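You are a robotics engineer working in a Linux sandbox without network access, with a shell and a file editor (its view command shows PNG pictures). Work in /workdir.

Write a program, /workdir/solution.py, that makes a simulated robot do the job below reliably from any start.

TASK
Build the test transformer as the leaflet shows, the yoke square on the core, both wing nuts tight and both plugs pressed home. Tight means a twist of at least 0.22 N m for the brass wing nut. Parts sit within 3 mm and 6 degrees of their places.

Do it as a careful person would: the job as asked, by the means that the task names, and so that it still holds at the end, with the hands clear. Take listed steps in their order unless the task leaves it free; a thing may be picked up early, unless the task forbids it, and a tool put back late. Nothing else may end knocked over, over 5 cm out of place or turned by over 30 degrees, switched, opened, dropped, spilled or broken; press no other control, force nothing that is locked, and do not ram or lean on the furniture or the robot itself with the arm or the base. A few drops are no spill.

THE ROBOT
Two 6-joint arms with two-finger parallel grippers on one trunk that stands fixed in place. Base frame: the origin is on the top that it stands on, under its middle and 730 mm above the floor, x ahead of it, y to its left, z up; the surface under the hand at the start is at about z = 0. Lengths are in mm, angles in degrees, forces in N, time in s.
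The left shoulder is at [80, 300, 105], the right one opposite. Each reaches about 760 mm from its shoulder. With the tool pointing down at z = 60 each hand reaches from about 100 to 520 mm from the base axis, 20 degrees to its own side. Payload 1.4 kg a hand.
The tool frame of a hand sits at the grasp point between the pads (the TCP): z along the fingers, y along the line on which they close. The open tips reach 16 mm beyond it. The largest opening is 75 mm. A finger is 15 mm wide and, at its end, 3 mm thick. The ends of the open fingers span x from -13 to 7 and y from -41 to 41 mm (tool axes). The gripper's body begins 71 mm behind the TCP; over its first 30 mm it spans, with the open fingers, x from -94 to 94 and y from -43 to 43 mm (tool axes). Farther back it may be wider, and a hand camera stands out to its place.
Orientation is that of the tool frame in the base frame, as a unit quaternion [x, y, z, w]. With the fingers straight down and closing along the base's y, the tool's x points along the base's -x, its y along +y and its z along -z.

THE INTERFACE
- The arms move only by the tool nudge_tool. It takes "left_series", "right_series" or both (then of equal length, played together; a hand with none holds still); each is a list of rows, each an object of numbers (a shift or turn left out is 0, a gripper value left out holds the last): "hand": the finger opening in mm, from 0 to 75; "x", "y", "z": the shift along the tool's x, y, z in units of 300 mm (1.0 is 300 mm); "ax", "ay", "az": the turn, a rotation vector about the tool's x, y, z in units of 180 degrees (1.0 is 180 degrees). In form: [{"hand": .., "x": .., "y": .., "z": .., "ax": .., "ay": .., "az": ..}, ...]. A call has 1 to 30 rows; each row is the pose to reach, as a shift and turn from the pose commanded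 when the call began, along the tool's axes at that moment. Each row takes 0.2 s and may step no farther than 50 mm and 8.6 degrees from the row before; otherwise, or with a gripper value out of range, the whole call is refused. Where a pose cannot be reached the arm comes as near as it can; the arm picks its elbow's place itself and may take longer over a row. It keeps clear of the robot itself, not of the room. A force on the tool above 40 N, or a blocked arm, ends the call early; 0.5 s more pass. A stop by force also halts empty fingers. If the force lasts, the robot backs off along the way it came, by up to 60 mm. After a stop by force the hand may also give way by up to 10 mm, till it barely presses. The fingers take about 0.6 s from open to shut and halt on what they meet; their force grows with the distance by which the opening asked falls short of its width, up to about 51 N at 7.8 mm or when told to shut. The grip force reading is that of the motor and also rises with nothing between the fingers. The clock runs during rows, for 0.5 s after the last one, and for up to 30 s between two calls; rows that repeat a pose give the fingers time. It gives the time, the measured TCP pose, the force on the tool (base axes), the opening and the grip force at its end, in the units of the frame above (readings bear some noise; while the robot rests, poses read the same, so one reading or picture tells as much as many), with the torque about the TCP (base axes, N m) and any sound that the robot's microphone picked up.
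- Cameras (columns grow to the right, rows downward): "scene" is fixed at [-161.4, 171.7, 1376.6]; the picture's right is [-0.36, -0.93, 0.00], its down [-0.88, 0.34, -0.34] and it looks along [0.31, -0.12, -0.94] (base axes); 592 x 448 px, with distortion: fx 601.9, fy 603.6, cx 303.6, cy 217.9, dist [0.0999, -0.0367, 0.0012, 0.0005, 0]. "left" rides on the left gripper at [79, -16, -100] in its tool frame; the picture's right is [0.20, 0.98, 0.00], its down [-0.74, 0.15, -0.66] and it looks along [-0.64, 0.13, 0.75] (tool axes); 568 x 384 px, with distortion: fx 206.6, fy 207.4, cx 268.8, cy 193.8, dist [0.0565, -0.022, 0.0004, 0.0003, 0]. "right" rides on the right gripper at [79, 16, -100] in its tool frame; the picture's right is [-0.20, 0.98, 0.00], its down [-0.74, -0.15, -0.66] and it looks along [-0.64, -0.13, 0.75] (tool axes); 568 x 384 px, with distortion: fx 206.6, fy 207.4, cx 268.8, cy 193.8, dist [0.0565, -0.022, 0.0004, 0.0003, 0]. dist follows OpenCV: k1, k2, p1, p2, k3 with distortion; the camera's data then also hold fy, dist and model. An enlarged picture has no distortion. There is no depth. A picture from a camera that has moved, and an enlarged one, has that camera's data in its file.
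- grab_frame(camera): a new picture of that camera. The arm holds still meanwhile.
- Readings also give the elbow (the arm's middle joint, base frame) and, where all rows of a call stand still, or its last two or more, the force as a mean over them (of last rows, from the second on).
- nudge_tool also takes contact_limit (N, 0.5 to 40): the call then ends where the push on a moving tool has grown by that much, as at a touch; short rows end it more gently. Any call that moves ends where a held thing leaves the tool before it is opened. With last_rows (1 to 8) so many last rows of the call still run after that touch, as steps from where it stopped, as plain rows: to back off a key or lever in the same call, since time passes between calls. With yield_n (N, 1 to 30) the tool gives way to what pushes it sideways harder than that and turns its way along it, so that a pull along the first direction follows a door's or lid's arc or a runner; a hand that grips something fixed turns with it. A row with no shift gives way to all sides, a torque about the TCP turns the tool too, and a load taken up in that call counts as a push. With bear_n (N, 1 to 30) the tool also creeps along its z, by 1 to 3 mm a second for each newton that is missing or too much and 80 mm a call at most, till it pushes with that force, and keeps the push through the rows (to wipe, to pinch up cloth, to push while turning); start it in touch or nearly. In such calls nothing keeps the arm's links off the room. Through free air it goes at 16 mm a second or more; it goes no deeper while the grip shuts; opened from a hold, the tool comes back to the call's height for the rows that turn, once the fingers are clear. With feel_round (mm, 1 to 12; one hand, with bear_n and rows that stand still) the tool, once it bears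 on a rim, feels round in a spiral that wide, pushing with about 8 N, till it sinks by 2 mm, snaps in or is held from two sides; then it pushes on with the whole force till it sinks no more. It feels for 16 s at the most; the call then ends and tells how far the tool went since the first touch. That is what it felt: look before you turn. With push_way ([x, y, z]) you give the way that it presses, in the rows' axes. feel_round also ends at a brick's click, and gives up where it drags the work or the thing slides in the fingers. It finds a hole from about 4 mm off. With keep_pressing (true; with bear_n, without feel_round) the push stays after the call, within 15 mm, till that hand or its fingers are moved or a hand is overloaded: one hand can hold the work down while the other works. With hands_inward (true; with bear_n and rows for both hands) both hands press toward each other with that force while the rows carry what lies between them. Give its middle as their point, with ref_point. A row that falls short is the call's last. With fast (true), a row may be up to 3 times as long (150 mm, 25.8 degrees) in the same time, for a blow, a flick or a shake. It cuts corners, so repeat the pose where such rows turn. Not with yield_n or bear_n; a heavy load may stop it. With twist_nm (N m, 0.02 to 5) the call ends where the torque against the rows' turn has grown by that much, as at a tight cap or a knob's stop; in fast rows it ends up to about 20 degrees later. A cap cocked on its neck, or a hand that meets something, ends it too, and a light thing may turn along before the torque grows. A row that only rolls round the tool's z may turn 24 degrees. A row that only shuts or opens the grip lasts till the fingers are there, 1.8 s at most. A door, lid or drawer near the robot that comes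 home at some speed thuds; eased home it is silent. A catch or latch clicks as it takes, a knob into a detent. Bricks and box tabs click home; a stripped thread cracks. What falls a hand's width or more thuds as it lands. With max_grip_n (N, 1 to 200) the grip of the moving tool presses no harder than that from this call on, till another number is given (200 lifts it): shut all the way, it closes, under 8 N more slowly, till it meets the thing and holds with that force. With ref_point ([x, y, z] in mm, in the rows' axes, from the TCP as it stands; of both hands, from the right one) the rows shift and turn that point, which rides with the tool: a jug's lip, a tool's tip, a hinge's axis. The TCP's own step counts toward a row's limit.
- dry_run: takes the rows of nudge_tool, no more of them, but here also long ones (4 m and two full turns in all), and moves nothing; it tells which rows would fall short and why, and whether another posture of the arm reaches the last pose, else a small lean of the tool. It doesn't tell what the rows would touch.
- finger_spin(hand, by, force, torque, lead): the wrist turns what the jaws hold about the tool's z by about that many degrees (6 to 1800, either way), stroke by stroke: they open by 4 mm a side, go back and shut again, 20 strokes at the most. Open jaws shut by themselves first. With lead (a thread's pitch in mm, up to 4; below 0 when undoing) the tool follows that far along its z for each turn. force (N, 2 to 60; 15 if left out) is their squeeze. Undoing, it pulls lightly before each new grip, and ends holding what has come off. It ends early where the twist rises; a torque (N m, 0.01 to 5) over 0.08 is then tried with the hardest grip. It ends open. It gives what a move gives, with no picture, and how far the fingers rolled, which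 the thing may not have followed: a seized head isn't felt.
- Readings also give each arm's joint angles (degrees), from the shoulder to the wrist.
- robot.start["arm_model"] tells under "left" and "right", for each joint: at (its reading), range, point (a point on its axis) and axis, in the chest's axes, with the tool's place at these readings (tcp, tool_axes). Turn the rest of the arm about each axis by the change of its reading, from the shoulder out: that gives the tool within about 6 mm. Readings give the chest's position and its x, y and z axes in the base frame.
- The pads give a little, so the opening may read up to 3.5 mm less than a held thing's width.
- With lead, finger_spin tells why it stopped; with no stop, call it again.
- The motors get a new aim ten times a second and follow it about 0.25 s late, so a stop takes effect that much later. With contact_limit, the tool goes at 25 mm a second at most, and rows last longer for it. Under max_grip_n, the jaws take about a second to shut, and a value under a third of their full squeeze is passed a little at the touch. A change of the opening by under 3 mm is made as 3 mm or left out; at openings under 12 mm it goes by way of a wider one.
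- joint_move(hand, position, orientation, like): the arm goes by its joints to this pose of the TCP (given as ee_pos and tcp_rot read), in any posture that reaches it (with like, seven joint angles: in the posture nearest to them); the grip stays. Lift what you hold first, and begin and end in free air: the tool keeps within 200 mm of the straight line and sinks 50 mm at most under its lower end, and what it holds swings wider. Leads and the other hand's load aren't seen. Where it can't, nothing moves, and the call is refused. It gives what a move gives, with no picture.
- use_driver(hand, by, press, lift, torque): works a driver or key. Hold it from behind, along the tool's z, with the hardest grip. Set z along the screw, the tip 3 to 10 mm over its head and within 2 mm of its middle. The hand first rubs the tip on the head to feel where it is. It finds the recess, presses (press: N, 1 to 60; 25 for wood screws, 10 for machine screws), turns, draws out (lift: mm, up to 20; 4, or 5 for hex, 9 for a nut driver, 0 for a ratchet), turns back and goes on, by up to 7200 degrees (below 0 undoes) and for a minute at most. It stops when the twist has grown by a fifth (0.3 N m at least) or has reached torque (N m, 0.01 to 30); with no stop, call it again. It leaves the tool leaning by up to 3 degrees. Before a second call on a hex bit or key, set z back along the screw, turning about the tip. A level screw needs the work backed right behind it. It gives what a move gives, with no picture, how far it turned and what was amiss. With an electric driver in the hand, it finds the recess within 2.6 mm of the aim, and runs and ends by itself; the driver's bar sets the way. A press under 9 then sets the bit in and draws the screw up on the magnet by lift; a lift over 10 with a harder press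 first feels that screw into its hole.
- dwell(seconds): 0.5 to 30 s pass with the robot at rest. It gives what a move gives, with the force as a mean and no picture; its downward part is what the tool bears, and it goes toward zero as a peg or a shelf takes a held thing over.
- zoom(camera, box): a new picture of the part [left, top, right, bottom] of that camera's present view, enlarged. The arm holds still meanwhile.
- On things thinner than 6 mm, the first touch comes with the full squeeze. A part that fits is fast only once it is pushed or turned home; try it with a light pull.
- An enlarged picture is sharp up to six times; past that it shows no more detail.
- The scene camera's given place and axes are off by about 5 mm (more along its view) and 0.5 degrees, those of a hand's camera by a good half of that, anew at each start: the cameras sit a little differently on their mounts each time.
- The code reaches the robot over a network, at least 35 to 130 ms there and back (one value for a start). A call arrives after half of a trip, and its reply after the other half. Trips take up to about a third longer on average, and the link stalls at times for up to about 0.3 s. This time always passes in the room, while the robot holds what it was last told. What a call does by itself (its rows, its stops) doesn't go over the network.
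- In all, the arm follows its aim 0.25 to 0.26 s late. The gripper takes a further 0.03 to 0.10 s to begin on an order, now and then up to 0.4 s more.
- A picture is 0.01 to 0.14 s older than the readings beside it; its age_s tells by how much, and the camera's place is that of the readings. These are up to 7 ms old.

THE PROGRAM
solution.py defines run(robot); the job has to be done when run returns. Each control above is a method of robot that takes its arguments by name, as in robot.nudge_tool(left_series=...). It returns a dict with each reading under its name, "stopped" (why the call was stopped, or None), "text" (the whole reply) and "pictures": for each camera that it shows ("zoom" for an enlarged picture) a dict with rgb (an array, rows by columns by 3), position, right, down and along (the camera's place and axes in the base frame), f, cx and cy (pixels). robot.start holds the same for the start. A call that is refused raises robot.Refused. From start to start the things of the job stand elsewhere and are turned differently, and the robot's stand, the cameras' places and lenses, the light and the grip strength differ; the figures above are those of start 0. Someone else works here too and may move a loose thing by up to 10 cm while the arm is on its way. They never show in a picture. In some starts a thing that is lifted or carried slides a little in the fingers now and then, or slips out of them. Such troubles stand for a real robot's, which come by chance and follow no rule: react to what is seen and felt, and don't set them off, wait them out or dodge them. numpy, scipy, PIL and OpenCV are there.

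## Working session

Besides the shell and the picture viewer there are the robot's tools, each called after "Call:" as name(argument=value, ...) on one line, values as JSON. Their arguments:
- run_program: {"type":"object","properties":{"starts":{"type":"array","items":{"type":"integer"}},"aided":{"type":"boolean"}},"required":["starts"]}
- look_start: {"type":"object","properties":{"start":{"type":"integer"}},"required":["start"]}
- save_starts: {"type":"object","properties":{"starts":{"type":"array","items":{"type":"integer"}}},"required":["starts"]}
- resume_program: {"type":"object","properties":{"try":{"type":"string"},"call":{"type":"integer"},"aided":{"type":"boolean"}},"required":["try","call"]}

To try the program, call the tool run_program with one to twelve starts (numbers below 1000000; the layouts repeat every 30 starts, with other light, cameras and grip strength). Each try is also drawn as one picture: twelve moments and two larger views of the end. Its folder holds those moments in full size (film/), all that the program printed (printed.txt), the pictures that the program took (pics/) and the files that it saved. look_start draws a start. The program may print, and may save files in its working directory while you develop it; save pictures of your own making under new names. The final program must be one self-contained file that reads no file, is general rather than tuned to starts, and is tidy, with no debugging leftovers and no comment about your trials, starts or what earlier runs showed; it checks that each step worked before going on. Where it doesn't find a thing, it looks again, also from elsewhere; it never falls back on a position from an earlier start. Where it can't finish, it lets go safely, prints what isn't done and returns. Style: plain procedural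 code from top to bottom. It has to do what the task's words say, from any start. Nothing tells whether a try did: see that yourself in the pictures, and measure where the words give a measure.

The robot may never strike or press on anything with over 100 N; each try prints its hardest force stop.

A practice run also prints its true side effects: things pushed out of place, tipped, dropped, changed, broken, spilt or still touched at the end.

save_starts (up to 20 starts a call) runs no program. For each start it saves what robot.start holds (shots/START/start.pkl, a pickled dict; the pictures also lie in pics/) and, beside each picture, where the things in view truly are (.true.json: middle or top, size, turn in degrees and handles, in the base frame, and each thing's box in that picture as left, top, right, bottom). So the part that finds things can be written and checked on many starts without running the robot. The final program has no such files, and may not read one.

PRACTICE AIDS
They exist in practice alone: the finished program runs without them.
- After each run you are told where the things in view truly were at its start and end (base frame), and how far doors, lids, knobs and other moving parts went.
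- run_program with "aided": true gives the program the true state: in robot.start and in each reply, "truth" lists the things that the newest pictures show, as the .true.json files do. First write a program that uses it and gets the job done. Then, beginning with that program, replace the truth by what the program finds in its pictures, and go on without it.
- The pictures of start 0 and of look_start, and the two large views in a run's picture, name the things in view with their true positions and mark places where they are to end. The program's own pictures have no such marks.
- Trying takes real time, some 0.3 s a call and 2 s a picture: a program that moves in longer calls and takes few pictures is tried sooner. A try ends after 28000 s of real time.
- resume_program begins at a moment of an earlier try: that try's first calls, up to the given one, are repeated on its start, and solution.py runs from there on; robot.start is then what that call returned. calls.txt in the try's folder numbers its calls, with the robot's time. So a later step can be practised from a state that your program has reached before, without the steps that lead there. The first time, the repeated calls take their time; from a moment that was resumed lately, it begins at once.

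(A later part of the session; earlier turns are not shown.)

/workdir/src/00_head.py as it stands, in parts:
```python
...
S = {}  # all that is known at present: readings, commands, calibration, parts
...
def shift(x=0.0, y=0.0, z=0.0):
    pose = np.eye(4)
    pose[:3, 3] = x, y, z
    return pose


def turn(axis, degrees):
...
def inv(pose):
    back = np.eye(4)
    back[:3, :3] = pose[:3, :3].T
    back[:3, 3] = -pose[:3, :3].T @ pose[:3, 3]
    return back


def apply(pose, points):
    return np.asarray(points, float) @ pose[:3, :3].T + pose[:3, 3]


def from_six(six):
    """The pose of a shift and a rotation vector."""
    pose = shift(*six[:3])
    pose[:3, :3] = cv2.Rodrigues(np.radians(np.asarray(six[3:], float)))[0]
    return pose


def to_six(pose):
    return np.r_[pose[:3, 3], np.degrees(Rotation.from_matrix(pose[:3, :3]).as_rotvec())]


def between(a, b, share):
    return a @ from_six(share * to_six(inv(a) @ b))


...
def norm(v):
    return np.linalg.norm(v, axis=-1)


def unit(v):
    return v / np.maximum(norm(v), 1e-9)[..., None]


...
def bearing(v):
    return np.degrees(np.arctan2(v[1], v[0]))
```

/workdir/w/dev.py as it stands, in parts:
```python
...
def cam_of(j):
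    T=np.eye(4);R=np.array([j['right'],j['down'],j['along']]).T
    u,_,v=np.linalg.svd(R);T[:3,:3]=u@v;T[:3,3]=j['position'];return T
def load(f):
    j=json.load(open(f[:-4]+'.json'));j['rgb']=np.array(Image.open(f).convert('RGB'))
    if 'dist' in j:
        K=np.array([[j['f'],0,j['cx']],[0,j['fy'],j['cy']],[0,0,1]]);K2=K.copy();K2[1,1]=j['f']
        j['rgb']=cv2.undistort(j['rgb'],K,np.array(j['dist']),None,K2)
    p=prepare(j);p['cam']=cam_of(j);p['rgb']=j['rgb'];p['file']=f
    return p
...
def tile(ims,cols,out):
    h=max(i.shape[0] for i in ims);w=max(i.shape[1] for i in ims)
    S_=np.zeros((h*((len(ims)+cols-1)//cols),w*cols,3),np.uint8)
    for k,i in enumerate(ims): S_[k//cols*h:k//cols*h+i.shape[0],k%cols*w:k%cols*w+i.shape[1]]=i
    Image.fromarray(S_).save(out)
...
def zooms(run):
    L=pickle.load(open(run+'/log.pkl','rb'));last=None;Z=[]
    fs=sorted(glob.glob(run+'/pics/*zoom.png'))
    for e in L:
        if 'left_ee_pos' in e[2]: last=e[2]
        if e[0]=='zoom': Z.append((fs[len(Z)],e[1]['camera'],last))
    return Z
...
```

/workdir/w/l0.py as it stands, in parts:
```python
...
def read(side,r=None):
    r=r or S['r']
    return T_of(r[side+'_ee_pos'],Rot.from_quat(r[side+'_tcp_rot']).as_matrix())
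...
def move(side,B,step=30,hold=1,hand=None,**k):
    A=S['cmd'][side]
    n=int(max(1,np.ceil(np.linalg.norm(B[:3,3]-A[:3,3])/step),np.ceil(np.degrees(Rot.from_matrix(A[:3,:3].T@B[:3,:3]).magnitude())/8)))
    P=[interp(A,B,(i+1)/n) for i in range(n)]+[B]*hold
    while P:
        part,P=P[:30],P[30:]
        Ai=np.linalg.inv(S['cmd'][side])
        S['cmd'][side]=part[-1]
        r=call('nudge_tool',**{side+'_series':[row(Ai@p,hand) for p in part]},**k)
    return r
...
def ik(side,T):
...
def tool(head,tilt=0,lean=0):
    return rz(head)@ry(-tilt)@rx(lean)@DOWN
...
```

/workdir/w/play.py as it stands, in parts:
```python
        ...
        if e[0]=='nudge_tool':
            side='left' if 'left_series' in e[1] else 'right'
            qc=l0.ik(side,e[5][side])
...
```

```bash
cd /workdir && python3 - <<'EOF'
import re
s=open('src/00_head.py').read()
s=s.replace('''def between(a, b, share):''','''def carry(pose):
    """The matrix that takes a small shift and turn from a pose's own frame into the outer one."""
    x, y, z = np.radians(pose[:3, 3])
    matrix = np.kron(np.eye(2), pose[:3, :3])
    matrix[:3, 3:] = np.array([[0, -z, y], [z, 0, -x], [-y, x, 0]]) @ pose[:3, :3]
    return matrix


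def spread(*deviations):
    return np.diag(np.square(deviations, dtype=float))


def between(a, b, share):''')
open('src/00_head.py','w').write(s)
EOF
cat > src/10_shapes.py <<'EOF'
# ---------------------------------------------------------------- solid models

def block(x, y, z, rounded=0.0):
    """The corner points of a box with these ranges."""
    corners = np.array([(a, b, c) for a in x for b in y for c in z], float)
    if not rounded:
        return corners
    out = np.sign(corners - corners.mean(0))
    ways = unit(np.array([(a, b, 3 - a - b) for a in range(4) for b in range(4 - a)], float))
    return (corners[:, None] + rounded * out[:, None] * (ways - 1)).reshape(-1, 3)


def rod(x, y, rings, facets=16):
    """The points of an upright round body with rings of (radius, z)."""
    a = np.arange(facets) * 2 * np.pi / facets
    return np.vstack([np.c_[x + r * np.cos(a), y + r * np.sin(a), np.full(facets, z)] for r, z in rings])


def faces_of(points):
    planes = ConvexHull(points).equations
    return planes[np.unique(planes.round(4), axis=0, return_index=True)[1]]


def edges_of(points, spacing):
    """Samples of a convex body's edges: point, direction, both faces' normals, length, sharpness."""
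    hull, rows = ConvexHull(points), []
    for i, corners in enumerate(hull.simplices):
        for k, j in enumerate(hull.neighbors[i]):
            n1, n2 = hull.equations[i, :3], hull.equations[j, :3]
            if j > i and n1 @ n2 < 0.9999:
                a, b = points[corners[k - 1]], points[corners[k - 2]]
                count = int(np.ceil(norm(b - a) / spacing))
                along = a + (b - a) * ((np.arange(count) + 0.5) / count)[:, None]
                rest = np.r_[unit(b - a), n1, n2, norm(b - a) / count, n1 @ n2 < 0.6]
                rows.append(np.c_[along, np.tile(rest, (count, 1))])
    return np.vstack(rows)


def model(bodies=(), fill=(), outlines=(), hollows=(), spacing=1.0):
    """Bodies and fill are (paint, points) and hide things; bodies, outlines and hollows have edges."""
    edges = [edges_of(p, spacing) for p in (*[p for _, p in bodies], *outlines)]
    for points in hollows:
        rim = edges_of(points, spacing)
        rim[:, 6:12] = 0
        edges.append(rim[rim[:, 13] > 0])
    paints, solids = zip(*bodies, *fill)
    low, high = np.array([p.min(0) for p in solids]), np.array([p.max(0) for p in solids])
    return {"edges": np.vstack([np.zeros((0, 14)), *edges]), "paints": paints,
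            "faces": [faces_of(p) for p in solids], "middles": (low + high) / 2, "halves": (high - low) / 2,
            "corners": block(*zip(low.min(0), high.max(0)))}


def pierced(paint, x, y, z, at=(0.0,)):
    """A slab with square holes for the core's legs, as the arguments of model()."""
    h = 13.6
    cuts = [-y] + [c + s for c in at for s in (-h, h)] + [y]
    fill = [block((-x, -h), (-y, y), z), block((h, x), (-y, y), z)]
    fill += [block((-x, x), cuts[i:i + 2], z) for i in range(0, len(cuts), 2)]
    return {"fill": [(paint, p) for p in fill], "outlines": [block((-x, x), (-y, y), z)],
            "hollows": [block((-h, h), (c - h, c + h), z) for c in at]}


def stand_model():
    bodies = [("slate", block((-60, 60), (-105, 105), (14, 28.4), 3.6)), ("dark", block((-13, 13), (-29, 29), (28, 54)))]
    for s, paint in ((1, "red"), (-1, "blue")):
        bodies += [("dark", block((-13, 13), (s * 29, s * 55), (28, 120))),
                   ("any", rod(0, s * 90, [(6, 28), (6, 145.7)], 6)),
                   ("any", rod(0, s * 90, [(3, 145.7), (3, 167.2), (2.2, 168)])),
                   (paint, block((-54, -42), (s * 27, s * 57), (27, 28.5)))]
        bodies += [("dark", block((t * 13.3, t * 23.8), (s * 18.2, s * 65.7), (28.3, 53.8))) for t in (1, -1)]
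    return model(bodies, spacing=1.5)


def coil_model(paint):
    top, bottom = pierced(paint, 28, 28, (47.5, 50)), pierced(paint, 28, 28, (0, 2.5))
    winding = [("copper", block((-25, 25), (-25, 25), (2.5, 44), 3))]
    sockets = [rod(-36.1, y, [(r, 49), (r, 50)], 24) for y in (-9.5, 9.5) for r in (2.3, 3.6)]
    return model([(paint, block((-44, -25), (-18.8, 18.8), (31, 50)))], top["fill"] + bottom["fill"] + winding,
                 top["outlines"] + bottom["outlines"], top["hollows"] + sockets)


def nut_model():
    wing = [(6.5, 1.25), (16.5, 7.9), (17, 9.3), (17, 17.6), (16.3, 19.2), (15.2, 19.9), (10.9, 19.9), (9.9, 19.3), (6.5, 12.1)]
    wings = [np.array([(x, s * y, z) for x in (-1.5, 1.5) for y, z in wing]) for s in (1, -1)]
    return model([("brass", p) for p in (rod(0, 0, [(7.5, 0), (7.5, 11)], 32), *wings)],
                 hollows=[rod(0, 0, [(3.36, 0), (3.36, 11)], 24)], spacing=0.7)


def plug_model(paint, height, extras=()):
    pins = [("brass", rod(0, y, [(1.88, 0), (1.88, -14), (1.1, -15)])) for y in (-9.5, 9.5)]
    return model([(paint, block((-6.5, 6.5), (-16, 16), (0, height), 2)), *pins, *extras], spacing=0.8)


BULB = rod(0, 0, [(5.9 * np.cos(a), 28.45 + 5.9 * np.sin(a)) for a in np.radians(range(-50, 76, 25))])
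SHAPES = {
    "stand": stand_model(),
    "spacer": model(**pierced("tan", 24, 24, (0, 8))),
    "red coil": coil_model("red"),
    "blue coil": coil_model("blue"),
    "plate": model(**pierced("brown", 24, 68, (0, 6), (-42, 42))),
    "yoke": model([("dark", block((-13, 13), (-55, 55), (0, 26)))]),
    "bar": model([("steel", block((-11, 11), (-102, 102), (0, 8)))],
                 hollows=[rod(0, y, [(3.7, 7), (3.7, 8)], 24) for y in (-90, 90)]),
    "nut": nut_model(),
    "bridging plug": plug_model("dark", 26),
    "lamp plug": plug_model("yellow", 18, [("any", rod(0, 0, [(5, 18), (5, 22.45)])), ("any", BULB)]),
    "holder": model([("tan", block((-13, 13), (-60, 60), (0, 16)))]),
}


EOF
cat > src/30_arm.py <<'EOF'
# ---------------------------------------------------------------- the arms' kinematics

SHOULDER = {"left": shift(60, 300, 105), "right": shift(60, -300, 105)}
LINKS = [(shift(), "z"), (shift(20), "y"), (shift(0, 0, 264), "y"), (shift(245, 0, 60), "y"),
         (shift(74), "z"), (shift(35.3), "x")]
FLANGE = shift(131, 0, -44) @ turn("y", 90)
LOWEST, HIGHEST = np.array([-125, -60, -88, -88, -88, -118]), np.array([125, 118, 80, 88, 88, 118])
DOWN = turn("y", 180)


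def chain(base, joints):
    """The frames of the six joints and of the tool."""
    frames = [base]
    for (link, axis), angle in zip(LINKS, joints):
        frames.append(frames[-1] @ link @ turn(axis, angle))
    return frames[1:] + [frames[-1] @ FLANGE]


def solve(base, poses):
    """The joint angles for one tool pose or many; NaN where it is out of reach."""
    wrist = inv(base) @ poses @ inv(LINKS[5][0] @ FLANGE)
    x, y, z = wrist[..., 0, 3], wrist[..., 1, 3], wrist[..., 2, 3]
    yaw = np.arctan2(y, x)
    ahead = np.cos(yaw) * wrist[..., 0, 0] + np.sin(yaw) * wrist[..., 1, 0]
    across = [np.cos(yaw) * wrist[..., 1, k] - np.sin(yaw) * wrist[..., 0, k] for k in range(3)]
    pitch = np.arctan2(-wrist[..., 2, 0], ahead)
    out, up = np.hypot(x, y) - 20 - 74 * np.cos(pitch), z + 74 * np.sin(pitch)
    span = np.hypot(out, up)
    with np.errstate(invalid="ignore"):
        upper = np.arctan2(out, up) - np.arccos((264 ** 2 + span ** 2 - 245 ** 2 - 60 ** 2) / (2 * 264 * span))
    fore = np.arctan2(60, 245) - np.arctan2(up - 264 * np.cos(upper), out - 264 * np.sin(upper))
    return np.degrees(np.stack([yaw, upper, fore - upper, pitch - fore, np.arcsin(np.clip(across[0], -1, 1)),
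                                np.arctan2(-across[2], across[1])], -1))


def leeway(joints):
    """The degrees left to the nearest joint limit."""
    return np.nan_to_num(np.minimum(joints - LOWEST, HIGHEST - joints).min(-1), nan=-99)


def pointing(heading, tilt=0.0, lean=0.0):
    """A tool that points down, tilted toward this heading, which is away from its camera."""
    return turn("z", heading) @ turn("y", -tilt) @ turn("x", lean) @ DOWN


# ---------------------------------------------------------------- calibration
# The unknowns: for each arm the error of its base (6), its joints (6) and its tool (6),
# and then the stand's x, y and turn.

FIRST = {"left": 0, "right": 18}
MAT = 10.0
ARM_DOUBT = [4, 4, 4, 1.5, 1.5, 1.5] + [1.5] * 6 + [2, 2, 2, 1, 1, 1]
READING_DOUBT = spread(0.5, 0.5, 0.5, 0.15, 0.15, 0.15)


def true_chain(side, joints):
    error = S["errors"][FIRST[side]:]
    frames = chain(SHOULDER[side] @ from_six(error[:6]), joints + error[6:12])
    return frames[:6] + [frames[6] @ from_six(error[12:18])]


def tool_at(side, joints=None):
    """Where the tool truly is at these readings of the joints, or at the present ones."""
    return true_chain(side, S[side]["joints"] if joints is None else joints)[6]


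def camera_at(side, joints=None):
    return tool_at(side, joints) @ S[side]["mount"]


def joints_for(side, poses):
    """The readings at which the tool truly has these poses."""
    error = S["errors"][FIRST[side]:]
    return solve(SHOULDER[side] @ from_six(error[:6]), poses @ inv(from_six(error[12:18]))) - error[6:12]


def stand_pose():
    return shift(*S["errors"][36:38]) @ turn("z", S["errors"][38])


def error_slopes(side, joints, pose):
    """How a thing that the camera sees at this pose seems to move, in its own frame, with the unknowns."""
    frames, back, first = true_chain(side, joints), inv(pose), FIRST[side]
    slopes = np.zeros((6, 39))
    slopes[:, first:first + 6] = carry(back @ SHOULDER[side])
    for k, (_, axis) in enumerate(LINKS):
        slopes[:, first + 6 + k] = carry(back @ frames[k])[:, 3 + "xyz".index(axis)]
    slopes[:, first + 12:first + 18] = carry(back @ frames[6])
    return slopes


def reading_doubt(side, joints, pose):
    lever = carry(inv(pose) @ camera_at(side, joints))
    return lever @ READING_DOUBT @ lever.T


def sight_doubt(side, joints, pose):
    """How unsure it is where a thing of the stand's frame shows to the camera."""
    slopes = error_slopes(side, joints, pose)
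    slopes[:, 36:] = -carry(inv(pose) @ stand_pose())[:, [0, 1, 5]]
    return slopes @ S["error doubt"] @ slopes.T + reading_doubt(side, joints, pose)


def calibrate():
    """Fits the unknowns to all sightings: of the stand, and of things that lie level on the mat."""
    stiffness = np.linalg.inv(spread(*ARM_DOUBT, *ARM_DOUBT, 1e4, 1e4, 30))
    for _ in range(3):
        matrix, pull = stiffness.copy(), -stiffness @ S["errors"]
        for side, joints, seen, doubt, height in S["sightings"]:
            pose = camera_at(side, joints) @ seen
            slopes, doubt = error_slopes(side, joints, pose), doubt + reading_doubt(side, joints, pose)
            if height is None:
                miss, rows = to_six(inv(stand_pose()) @ pose), slice(0, 6)
                slopes[[0, 1, 5], [36, 37, 38]] = -1
            else:
                miss, rows = to_six(inv(level(pose, height)) @ pose), slice(2, 5)
            slopes, miss, weight = slopes[rows], miss[rows], np.linalg.inv(doubt[rows, rows])
            weight /= 1 + miss @ weight @ miss / 30 * (len(S["sightings"]) > 8)
            matrix += slopes.T @ weight @ slopes
            pull -= slopes.T @ weight @ miss
        S["error doubt"] = np.linalg.inv(matrix)
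        S["errors"] = S["errors"] + S["error doubt"] @ pull


def level(pose, height):
    return shift(*pose[:2, 3], height) @ turn("z", bearing(pose[:2, 0]))


EOF
cat > w/t1.py <<'EOF'
import sys; sys.path.insert(0,'/workdir/w')
from dev import *
import l0
def mount(side):
    s=1 if side=='left' else -1
    T=np.eye(4);R=np.array([(0.2030*s,0.9791,0),(-0.7386,0.1528*s,-0.6566),(-0.6429,0.1336*s,0.7542)]).T
    u,_,v=np.linalg.svd(R);T[:3,:3]=u@v;T[:3,3]=(78.65,-16.4*s,-100.4);return T
print(to_six(mount('left')),to_six(mount('right')))
V=pickle.load(open('w/standviews3.pkl','rb'))
for run in sorted({v['run'] for v in V}):
    S.clear();S.update(errors=np.r_[np.zeros(36),345,0,0],sightings=[],left={'mount':mount('left')},right={'mount':mount('right')})
    S['error doubt']=spread(*ARM_DOUBT,*ARM_DOUBT,50,50,5)
    for v in V:
        if v['run']!=run: continue
        j=json.load(open(v['pic'][:-4]+'.json'));side=v['side'];q=solve(SHOULDER[side],cam_of(j)@inv(mount(side)))
        seen=v['pose']@shift(0,0,-1.55)
        m=to_six(inv(camera_at(side,q)@seen)@stand_pose());d=sight_doubt(side,q,stand_pose())
        print(side,m,'mahal %.1f'%np.sqrt(m@np.linalg.solve(d,m)))
        S['sightings'].append((side,q,seen,np.eye(6)*.001,None));calibrate()
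    print(run,S['errors'][:18],S['errors'][18:36],S['errors'][36:],sep='\n')
EOF
python3 w/t1.py
```

```text
[  78.65  -16.4  -100.4   -34.36  -27.95   74.7 ] [  78.65   16.4  -100.4   -29.49  -36.25   96.82]
left [-14.12  27.55 -14.1    4.39   3.11  -2.86] mahal 2.5
left [ 5.31  3.56 -1.69  0.74  0.11 -0.21] mahal 1.9
left [ 0.26  1.73 -0.32  0.54  0.04 -0.27] mahal 2.3
left [ 2.36 -1.15  0.4  -0.14  0.02 -0.07] mahal 2.9
left [-0.3  -0.1  -0.08  0.25  0.04 -0.04] mahal 1.2
left [-0.27 -1.7   0.54 -0.07 -0.07 -0.12] mahal 2.1
left [-0.1  -0.47  0.21  0.13 -0.08 -0.18] mahal 1.7
left [-1.6  -1.76 -0.69 -0.02  0.08 -0.1 ] mahal 2.9
left [ 0.14 -0.23  0.4  -0.06 -0.19 -0.1 ] mahal 1.7
left [ 0.7   0.53  0.27 -0.13  0.1   0.22] mahal 2.3
right [-31.39   4.58   2.47   2.31   4.19  -2.04] mahal 2.2
right [-4.33 -0.65 -5.18 -0.04  0.43  0.62] mahal 2.8
right [-4.74 -0.56 -0.82 -0.    0.59  0.61] mahal 2.5
right [ 1.87 -1.01  0.02  0.05 -0.07  0.04] mahal 2.3
right [-0.24  0.   -0.14 -0.07  0.17  0.09] mahal 1.1
right [-0.19  1.43  0.95  0.09 -0.14  0.15] mahal 1.9
right [-0.01  0.2   0.27 -0.03 -0.05  0.03] mahal 0.7
right [-0.65  1.33  0.01 -0.03 -0.02  0.07] mahal 2.0
right [ 0.25  0.61  0.65  0.09 -0.14  0.09] mahal 1.3
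right [ 1.7  -0.74  0.19  0.06  0.01 -0.3 ] mahal 2.5
runs/007_start0
[ 0.94  3.71 -2.83  0.63 -0.84  0.59  0.59  0.33  0.57  4.45 -0.36  2.31 -0.61 -0.   -1.45 -0.17  0.35  1.03]
[ 0.15 -3.58 -0.22 -0.55 -0.27 -0.02 -0.02 -0.01  0.49  1.66  4.58  1.44 -1.52 -0.97  0.46  0.32 -0.17  0.83]
[332.37   9.04   1.01]
left [-6.37 67.15 -4.85  1.82  2.39  2.23] mahal 1.8
left [-5.62 -0.03 -2.35 -0.22  0.5  -0.46] mahal 1.6
left [-3.57  0.98 -1.41  0.46  0.11 -0.27] mahal 2.6
left [ 2.65 -0.23  0.85  0.   -0.19 -0.08] mahal 2.4
left [-1.13 -0.06 -0.22  0.16  0.11  0.09] mahal 1.1
left [ 0.08 -1.99  0.57  0.03 -0.21  0.02] mahal 4.2
left [-0.15 -0.07  0.4   0.14 -0.08 -0.17] mahal 1.6
left [-2.   -1.46 -0.42 -0.13  0.09 -0.17] mahal 2.4
left [-0.57 -0.46 -0.25 -0.01 -0.1  -0.12] mahal 1.6
left [ 1.2   0.79  0.35 -0.07  0.01  0.21] mahal 2.2
right [-2.63  1.27 -0.53 -0.27 -1.32 -0.11] mahal 0.9
right [-4.04  0.41 -0.3  -0.35  0.02  0.01] mahal 2.2
right [ 2.08 -0.17  1.27 -0.13 -0.06  0.32] mahal 2.2
right [ 1.8  -1.06  0.16  0.12 -0.13  0.08] mahal 2.5
right [-0.06 -0.68  0.46 -0.24  0.01 -0.  ] mahal 1.1
right [-0.96  1.69  0.27  0.05 -0.1   0.11] mahal 2.7
right [-0.17  0.41  0.22 -0.09 -0.16  0.13] mahal 1.9
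right [-0.71  0.76 -1.05 -0.06  0.02  0.12] mahal 2.2
right [ 0.47  0.67  0.44  0.1  -0.16  0.17] mahal 1.5
right [ 0.99 -0.38  0.07  0.07  0.06 -0.23] mahal 1.9
runs/007_start5
[ 1.18  0.97 -1.68  0.42 -0.92  0.62  0.62  0.58  0.14  2.86 -0.52 -1.43 -0.53  1.03 -1.95 -0.15 -0.24 -0.83]
[-0.38 -0.89 -0.5  -0.21 -0.79  0.62  0.62  0.28  0.47 -1.26 -0.5   0.07 -3.91  1.31  1.57 -0.29 -0.04 -0.22]
[342.95 -46.55   1.25]
left [  7.88 -11.9    6.74  -1.61  -2.97  -0.86] mahal 1.6
left [ 0.52 -0.92 -0.49  0.53 -0.11  0.08] mahal 1.8
left [-3.24 -0.12 -0.7   0.02  0.24 -0.46] mahal 2.1
left [-0.22 -0.56 -0.14 -0.06 -0.02 -0.09] mahal 0.7
left [-1.24  0.5  -1.23  0.3   0.22 -0.05] mahal 1.5
left [-0.89 -1.44  0.35 -0.08 -0.12 -0.23] mahal 2.2
left [-0.68 -0.53  0.31  0.08 -0.12 -0.21] mahal 2.3
left [-0.9  -1.1  -0.51 -0.02  0.06 -0.08] mahal 1.8
left [ 0.01 -1.52  0.37 -0.06 -0.08 -0.14] mahal 1.7
left [ 0.89  0.41  0.49 -0.07  0.06  0.26] mahal 2.0
right [10.74 -3.22 -4.75 -0.25 -0.69  2.01] mahal 1.5
right [ 1.83 -2.13 -2.38 -0.46  0.2   0.23] mahal 1.5
right [-2.02  3.65  0.83  0.36  0.28  0.55] mahal 2.1
right [ 1.71  0.45  0.42  0.13 -0.27  0.19] mahal 2.0
right [ 0.44 -0.61  0.52 -0.08  0.11 -0.05] mahal 1.3
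right [-0.    1.11  0.19  0.   -0.18  0.08] mahal 2.1
right [ 0.05  0.06  0.04 -0.1  -0.05  0.13] mahal 1.1
right [-1.14  0.83 -0.98 -0.1  -0.03 -0.02] mahal 2.8
right [-0.01  0.89  0.46  0.08 -0.03  0.13] mahal 1.0
right [ 0.94 -0.58  0.66  0.08  0.08 -0.23] mahal 2.3
runs/007_start9
[-0.5  -0.18  0.28  0.31 -0.96 -0.47 -0.47  0.66 -0.11 -2.96 -1.01  1.25  0.27  2.77  0.81 -0.08 -0.22  0.02]
[ 1.15  0.05 -2.21 -0.47 -0.16 -0.72 -0.72 -0.31  0.14  0.05  0.62 -1.86  1.57  0.07  2.5  -0.13 -0.21 -0.84]
[351.97  -7.24  -1.37]
```

```bash
cd /workdir && cat > w/t2.py <<'EOF'
import sys; sys.path.insert(0,'/workdir/w')
from dev import *
import l0
from scipy.optimize import least_squares
def mount(side): return from_six([78.65,-16.4,-100.4,-34.36,-27.95,74.7] if side=='left' else [78.65,16.4,-100.4,-29.49,-36.25,96.82])
V=pickle.load(open('w/standviews3.pkl','rb'))
D=[]
for run in sorted({v['run'] for v in V}):
    L=pickle.load(open(run+'/log.pkl','rb'));prev={};dirs=[]
    for i,e in enumerate(L[:-1]):
        if e[0]=='nudge_tool':
            side='left' if 'left_series' in e[1] else 'right';qc=l0.ik(side,e[5][side])
            if L[i+1][0]=='zoom': dirs.append(np.tanh((qc-prev[side])))
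            prev[side]=qc
    for k,v in enumerate([v for v in V if v['run']==run]):
        j=json.load(open(v['pic'][:-4]+'.json'));side=v['side'];q=solve(SHOULDER[side],cam_of(j)@inv(mount(side)))
        D.append((run,side,q,v['pose']@shift(0,0,-1.55),dirs[k],v['off']))
def torque(side,q):
    F=chain(SHOULDER[side],q);pts=[(F[2][:3,3],1.2,2),(F[3][:3,3],.8,3),(F[5][:3,3],.5,5),(apply(F[6],(-40,0,-90)),.7,6),(apply(F[6],(79,0,-100)),.1,6)]
    return np.array([sum(m*9.8e-3*np.cross(p-F[j][:3,3],(0,0,-1))@F[j][:3,'xyz'.index(LINKS[j][1])] for p,m,k in pts if k>j) for j in range(6)])
TQ=[torque(d[1],d[2]) for d in D]
print(np.array(TQ[:10]))
keys=sorted({d[:2] for d in D})
def fit(feat,name):
    nf=len(feat(0));F=np.array([feat(i) for i in range(len(D))])
    sd=np.array([3,3,3,1,1,1, 1,1,1,3,3,3, 3,3,3,.5,.5,.5])
    def res(x):
        c=x[:6*nf].reshape(nf,6);E=x[6*nf:].reshape(-1,18);r=[]
        for i,(run,side,q,seen,_,off) in enumerate(D):
            e=E[keys.index((run,side))]
            T=chain(SHOULDER[side]@from_six(e[:6]),q+e[6:12]+(c*F[i]).sum(0))[6]@from_six(e[12:])@mount(side)
            r.append(to_six(inv(T)@shift(345,off,0)@inv(seen))/[.4,.4,.4,.1,.1,.1])
        return np.r_[np.ravel(r),(E/sd).ravel(),c.ravel()/3]
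    o=least_squares(res,np.zeros(6*nf+18*len(keys)),max_nfev=6)
    print(name,'cost %.0f'%(2*o.cost),(o.fun[:6*len(D)].reshape(-1,6)*[.4,.4,.4,.1,.1,.1]).std(0));print(o.x[:6*nf].reshape(nf,6))
    return o
fit(lambda i:[np.zeros(6)],'none')
o=fit(lambda i:[TQ[i]],'torque')
fit(lambda i:[np.tanh(TQ[i]/.05)],'sign')
fit(lambda i:[D[i][4]],'dir')
fit(lambda i:[D[i][2]/57],'scale')
o=fit(lambda i:[TQ[i],np.tanh(TQ[i]/.05)],'both')
print(o.x[12:].reshape(-1,18))
EOF
python3 w/t2.py
```

```text
[[ 0.    6.38  5.27  0.43  0.03  0.  ]
 [ 0.    7.1   5.61  0.68 -0.12 -0.05]
 [ 0.    6.91  5.64  0.7   0.1   0.05]
 [ 0.    6.41  5.48  0.31  0.1   0.03]
 [ 0.    5.82  5.58  0.39 -0.33 -0.  ]
 [ 0.    5.78  5.32  0.15  0.   -0.  ]
 [ 0.    6.7   5.41  0.26  0.2   0.04]
 [ 0.    5.68  5.72  0.71 -0.05 -0.06]
 [ 0.    6.31  5.57  0.56  0.27  0.06]
 [ 0.    6.41  5.29  0.43  0.04  0.  ]]
none cost 556 [0.48 0.49 0.48 0.08 0.12 0.13]
[[0. 0. 0. 0. 0. 0.]]
torque cost 509 [0.47 0.48 0.47 0.06 0.12 0.11]
[[ 0.   -0.01  0.13  0.2   0.22  1.49]]
sign cost 518 [0.48 0.49 0.47 0.08 0.11 0.11]
[[0.   0.37 0.42 0.63 0.06 0.12]]
dir cost 313 [0.31 0.41 0.33 0.07 0.09 0.07]
[[-0.13 -0.02  0.02 -0.03 -0.06 -0.06]]
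scale cost 522 [0.5  0.47 0.45 0.07 0.11 0.12]
[[ 0.04 -0.49 -0.32 -0.1  -0.01 -0.07]]
both cost 489 [0.45 0.48 0.43 0.07 0.11 0.12]
[[ 0.   -0.02  0.21  0.18 -0.21 -0.43]
 [-0.    0.49 -0.66  0.47  0.12  0.13]]
[[ 13.64   0.48   1.24   0.53  -0.72   0.29   0.29   0.66  -0.41   3.61  -0.31   3.23  -0.48  -0.52   1.28  -0.14   0.38   0.53]
 [  5.77  -4.55   1.09  -0.13  -0.27  -0.7   -0.7   -0.41   0.6    0.77   4.41   1.47  -1.25  -1.36   0.65   0.31  -0.1    0.4 ]
 [  7.5    2.33   0.94   0.08  -0.94   0.2    0.2    0.57  -0.13   1.92  -0.43  -1.45  -0.27   1.29  -0.73  -0.14  -0.18  -0.39]
 [ -2.94   1.63  -0.59  -0.1   -0.98   0.06   0.05  -0.02  -0.08  -1.73  -0.5    0.15  -3.54   1.3    2.1   -0.28   0.04  -0.14]
 [-10.51  -0.94  -1.57   0.11  -1.29   0.05   0.05  -0.01  -0.16  -3.43  -0.98   1.09   0.93   2.8    0.03  -0.11  -0.08  -0.16]
 [  0.87   0.69  -0.77  -0.3   -0.31  -0.06  -0.07  -0.55  -0.12  -0.75   0.62  -2.34   1.96   0.42   3.24  -0.13  -0.12  -0.41]]
```

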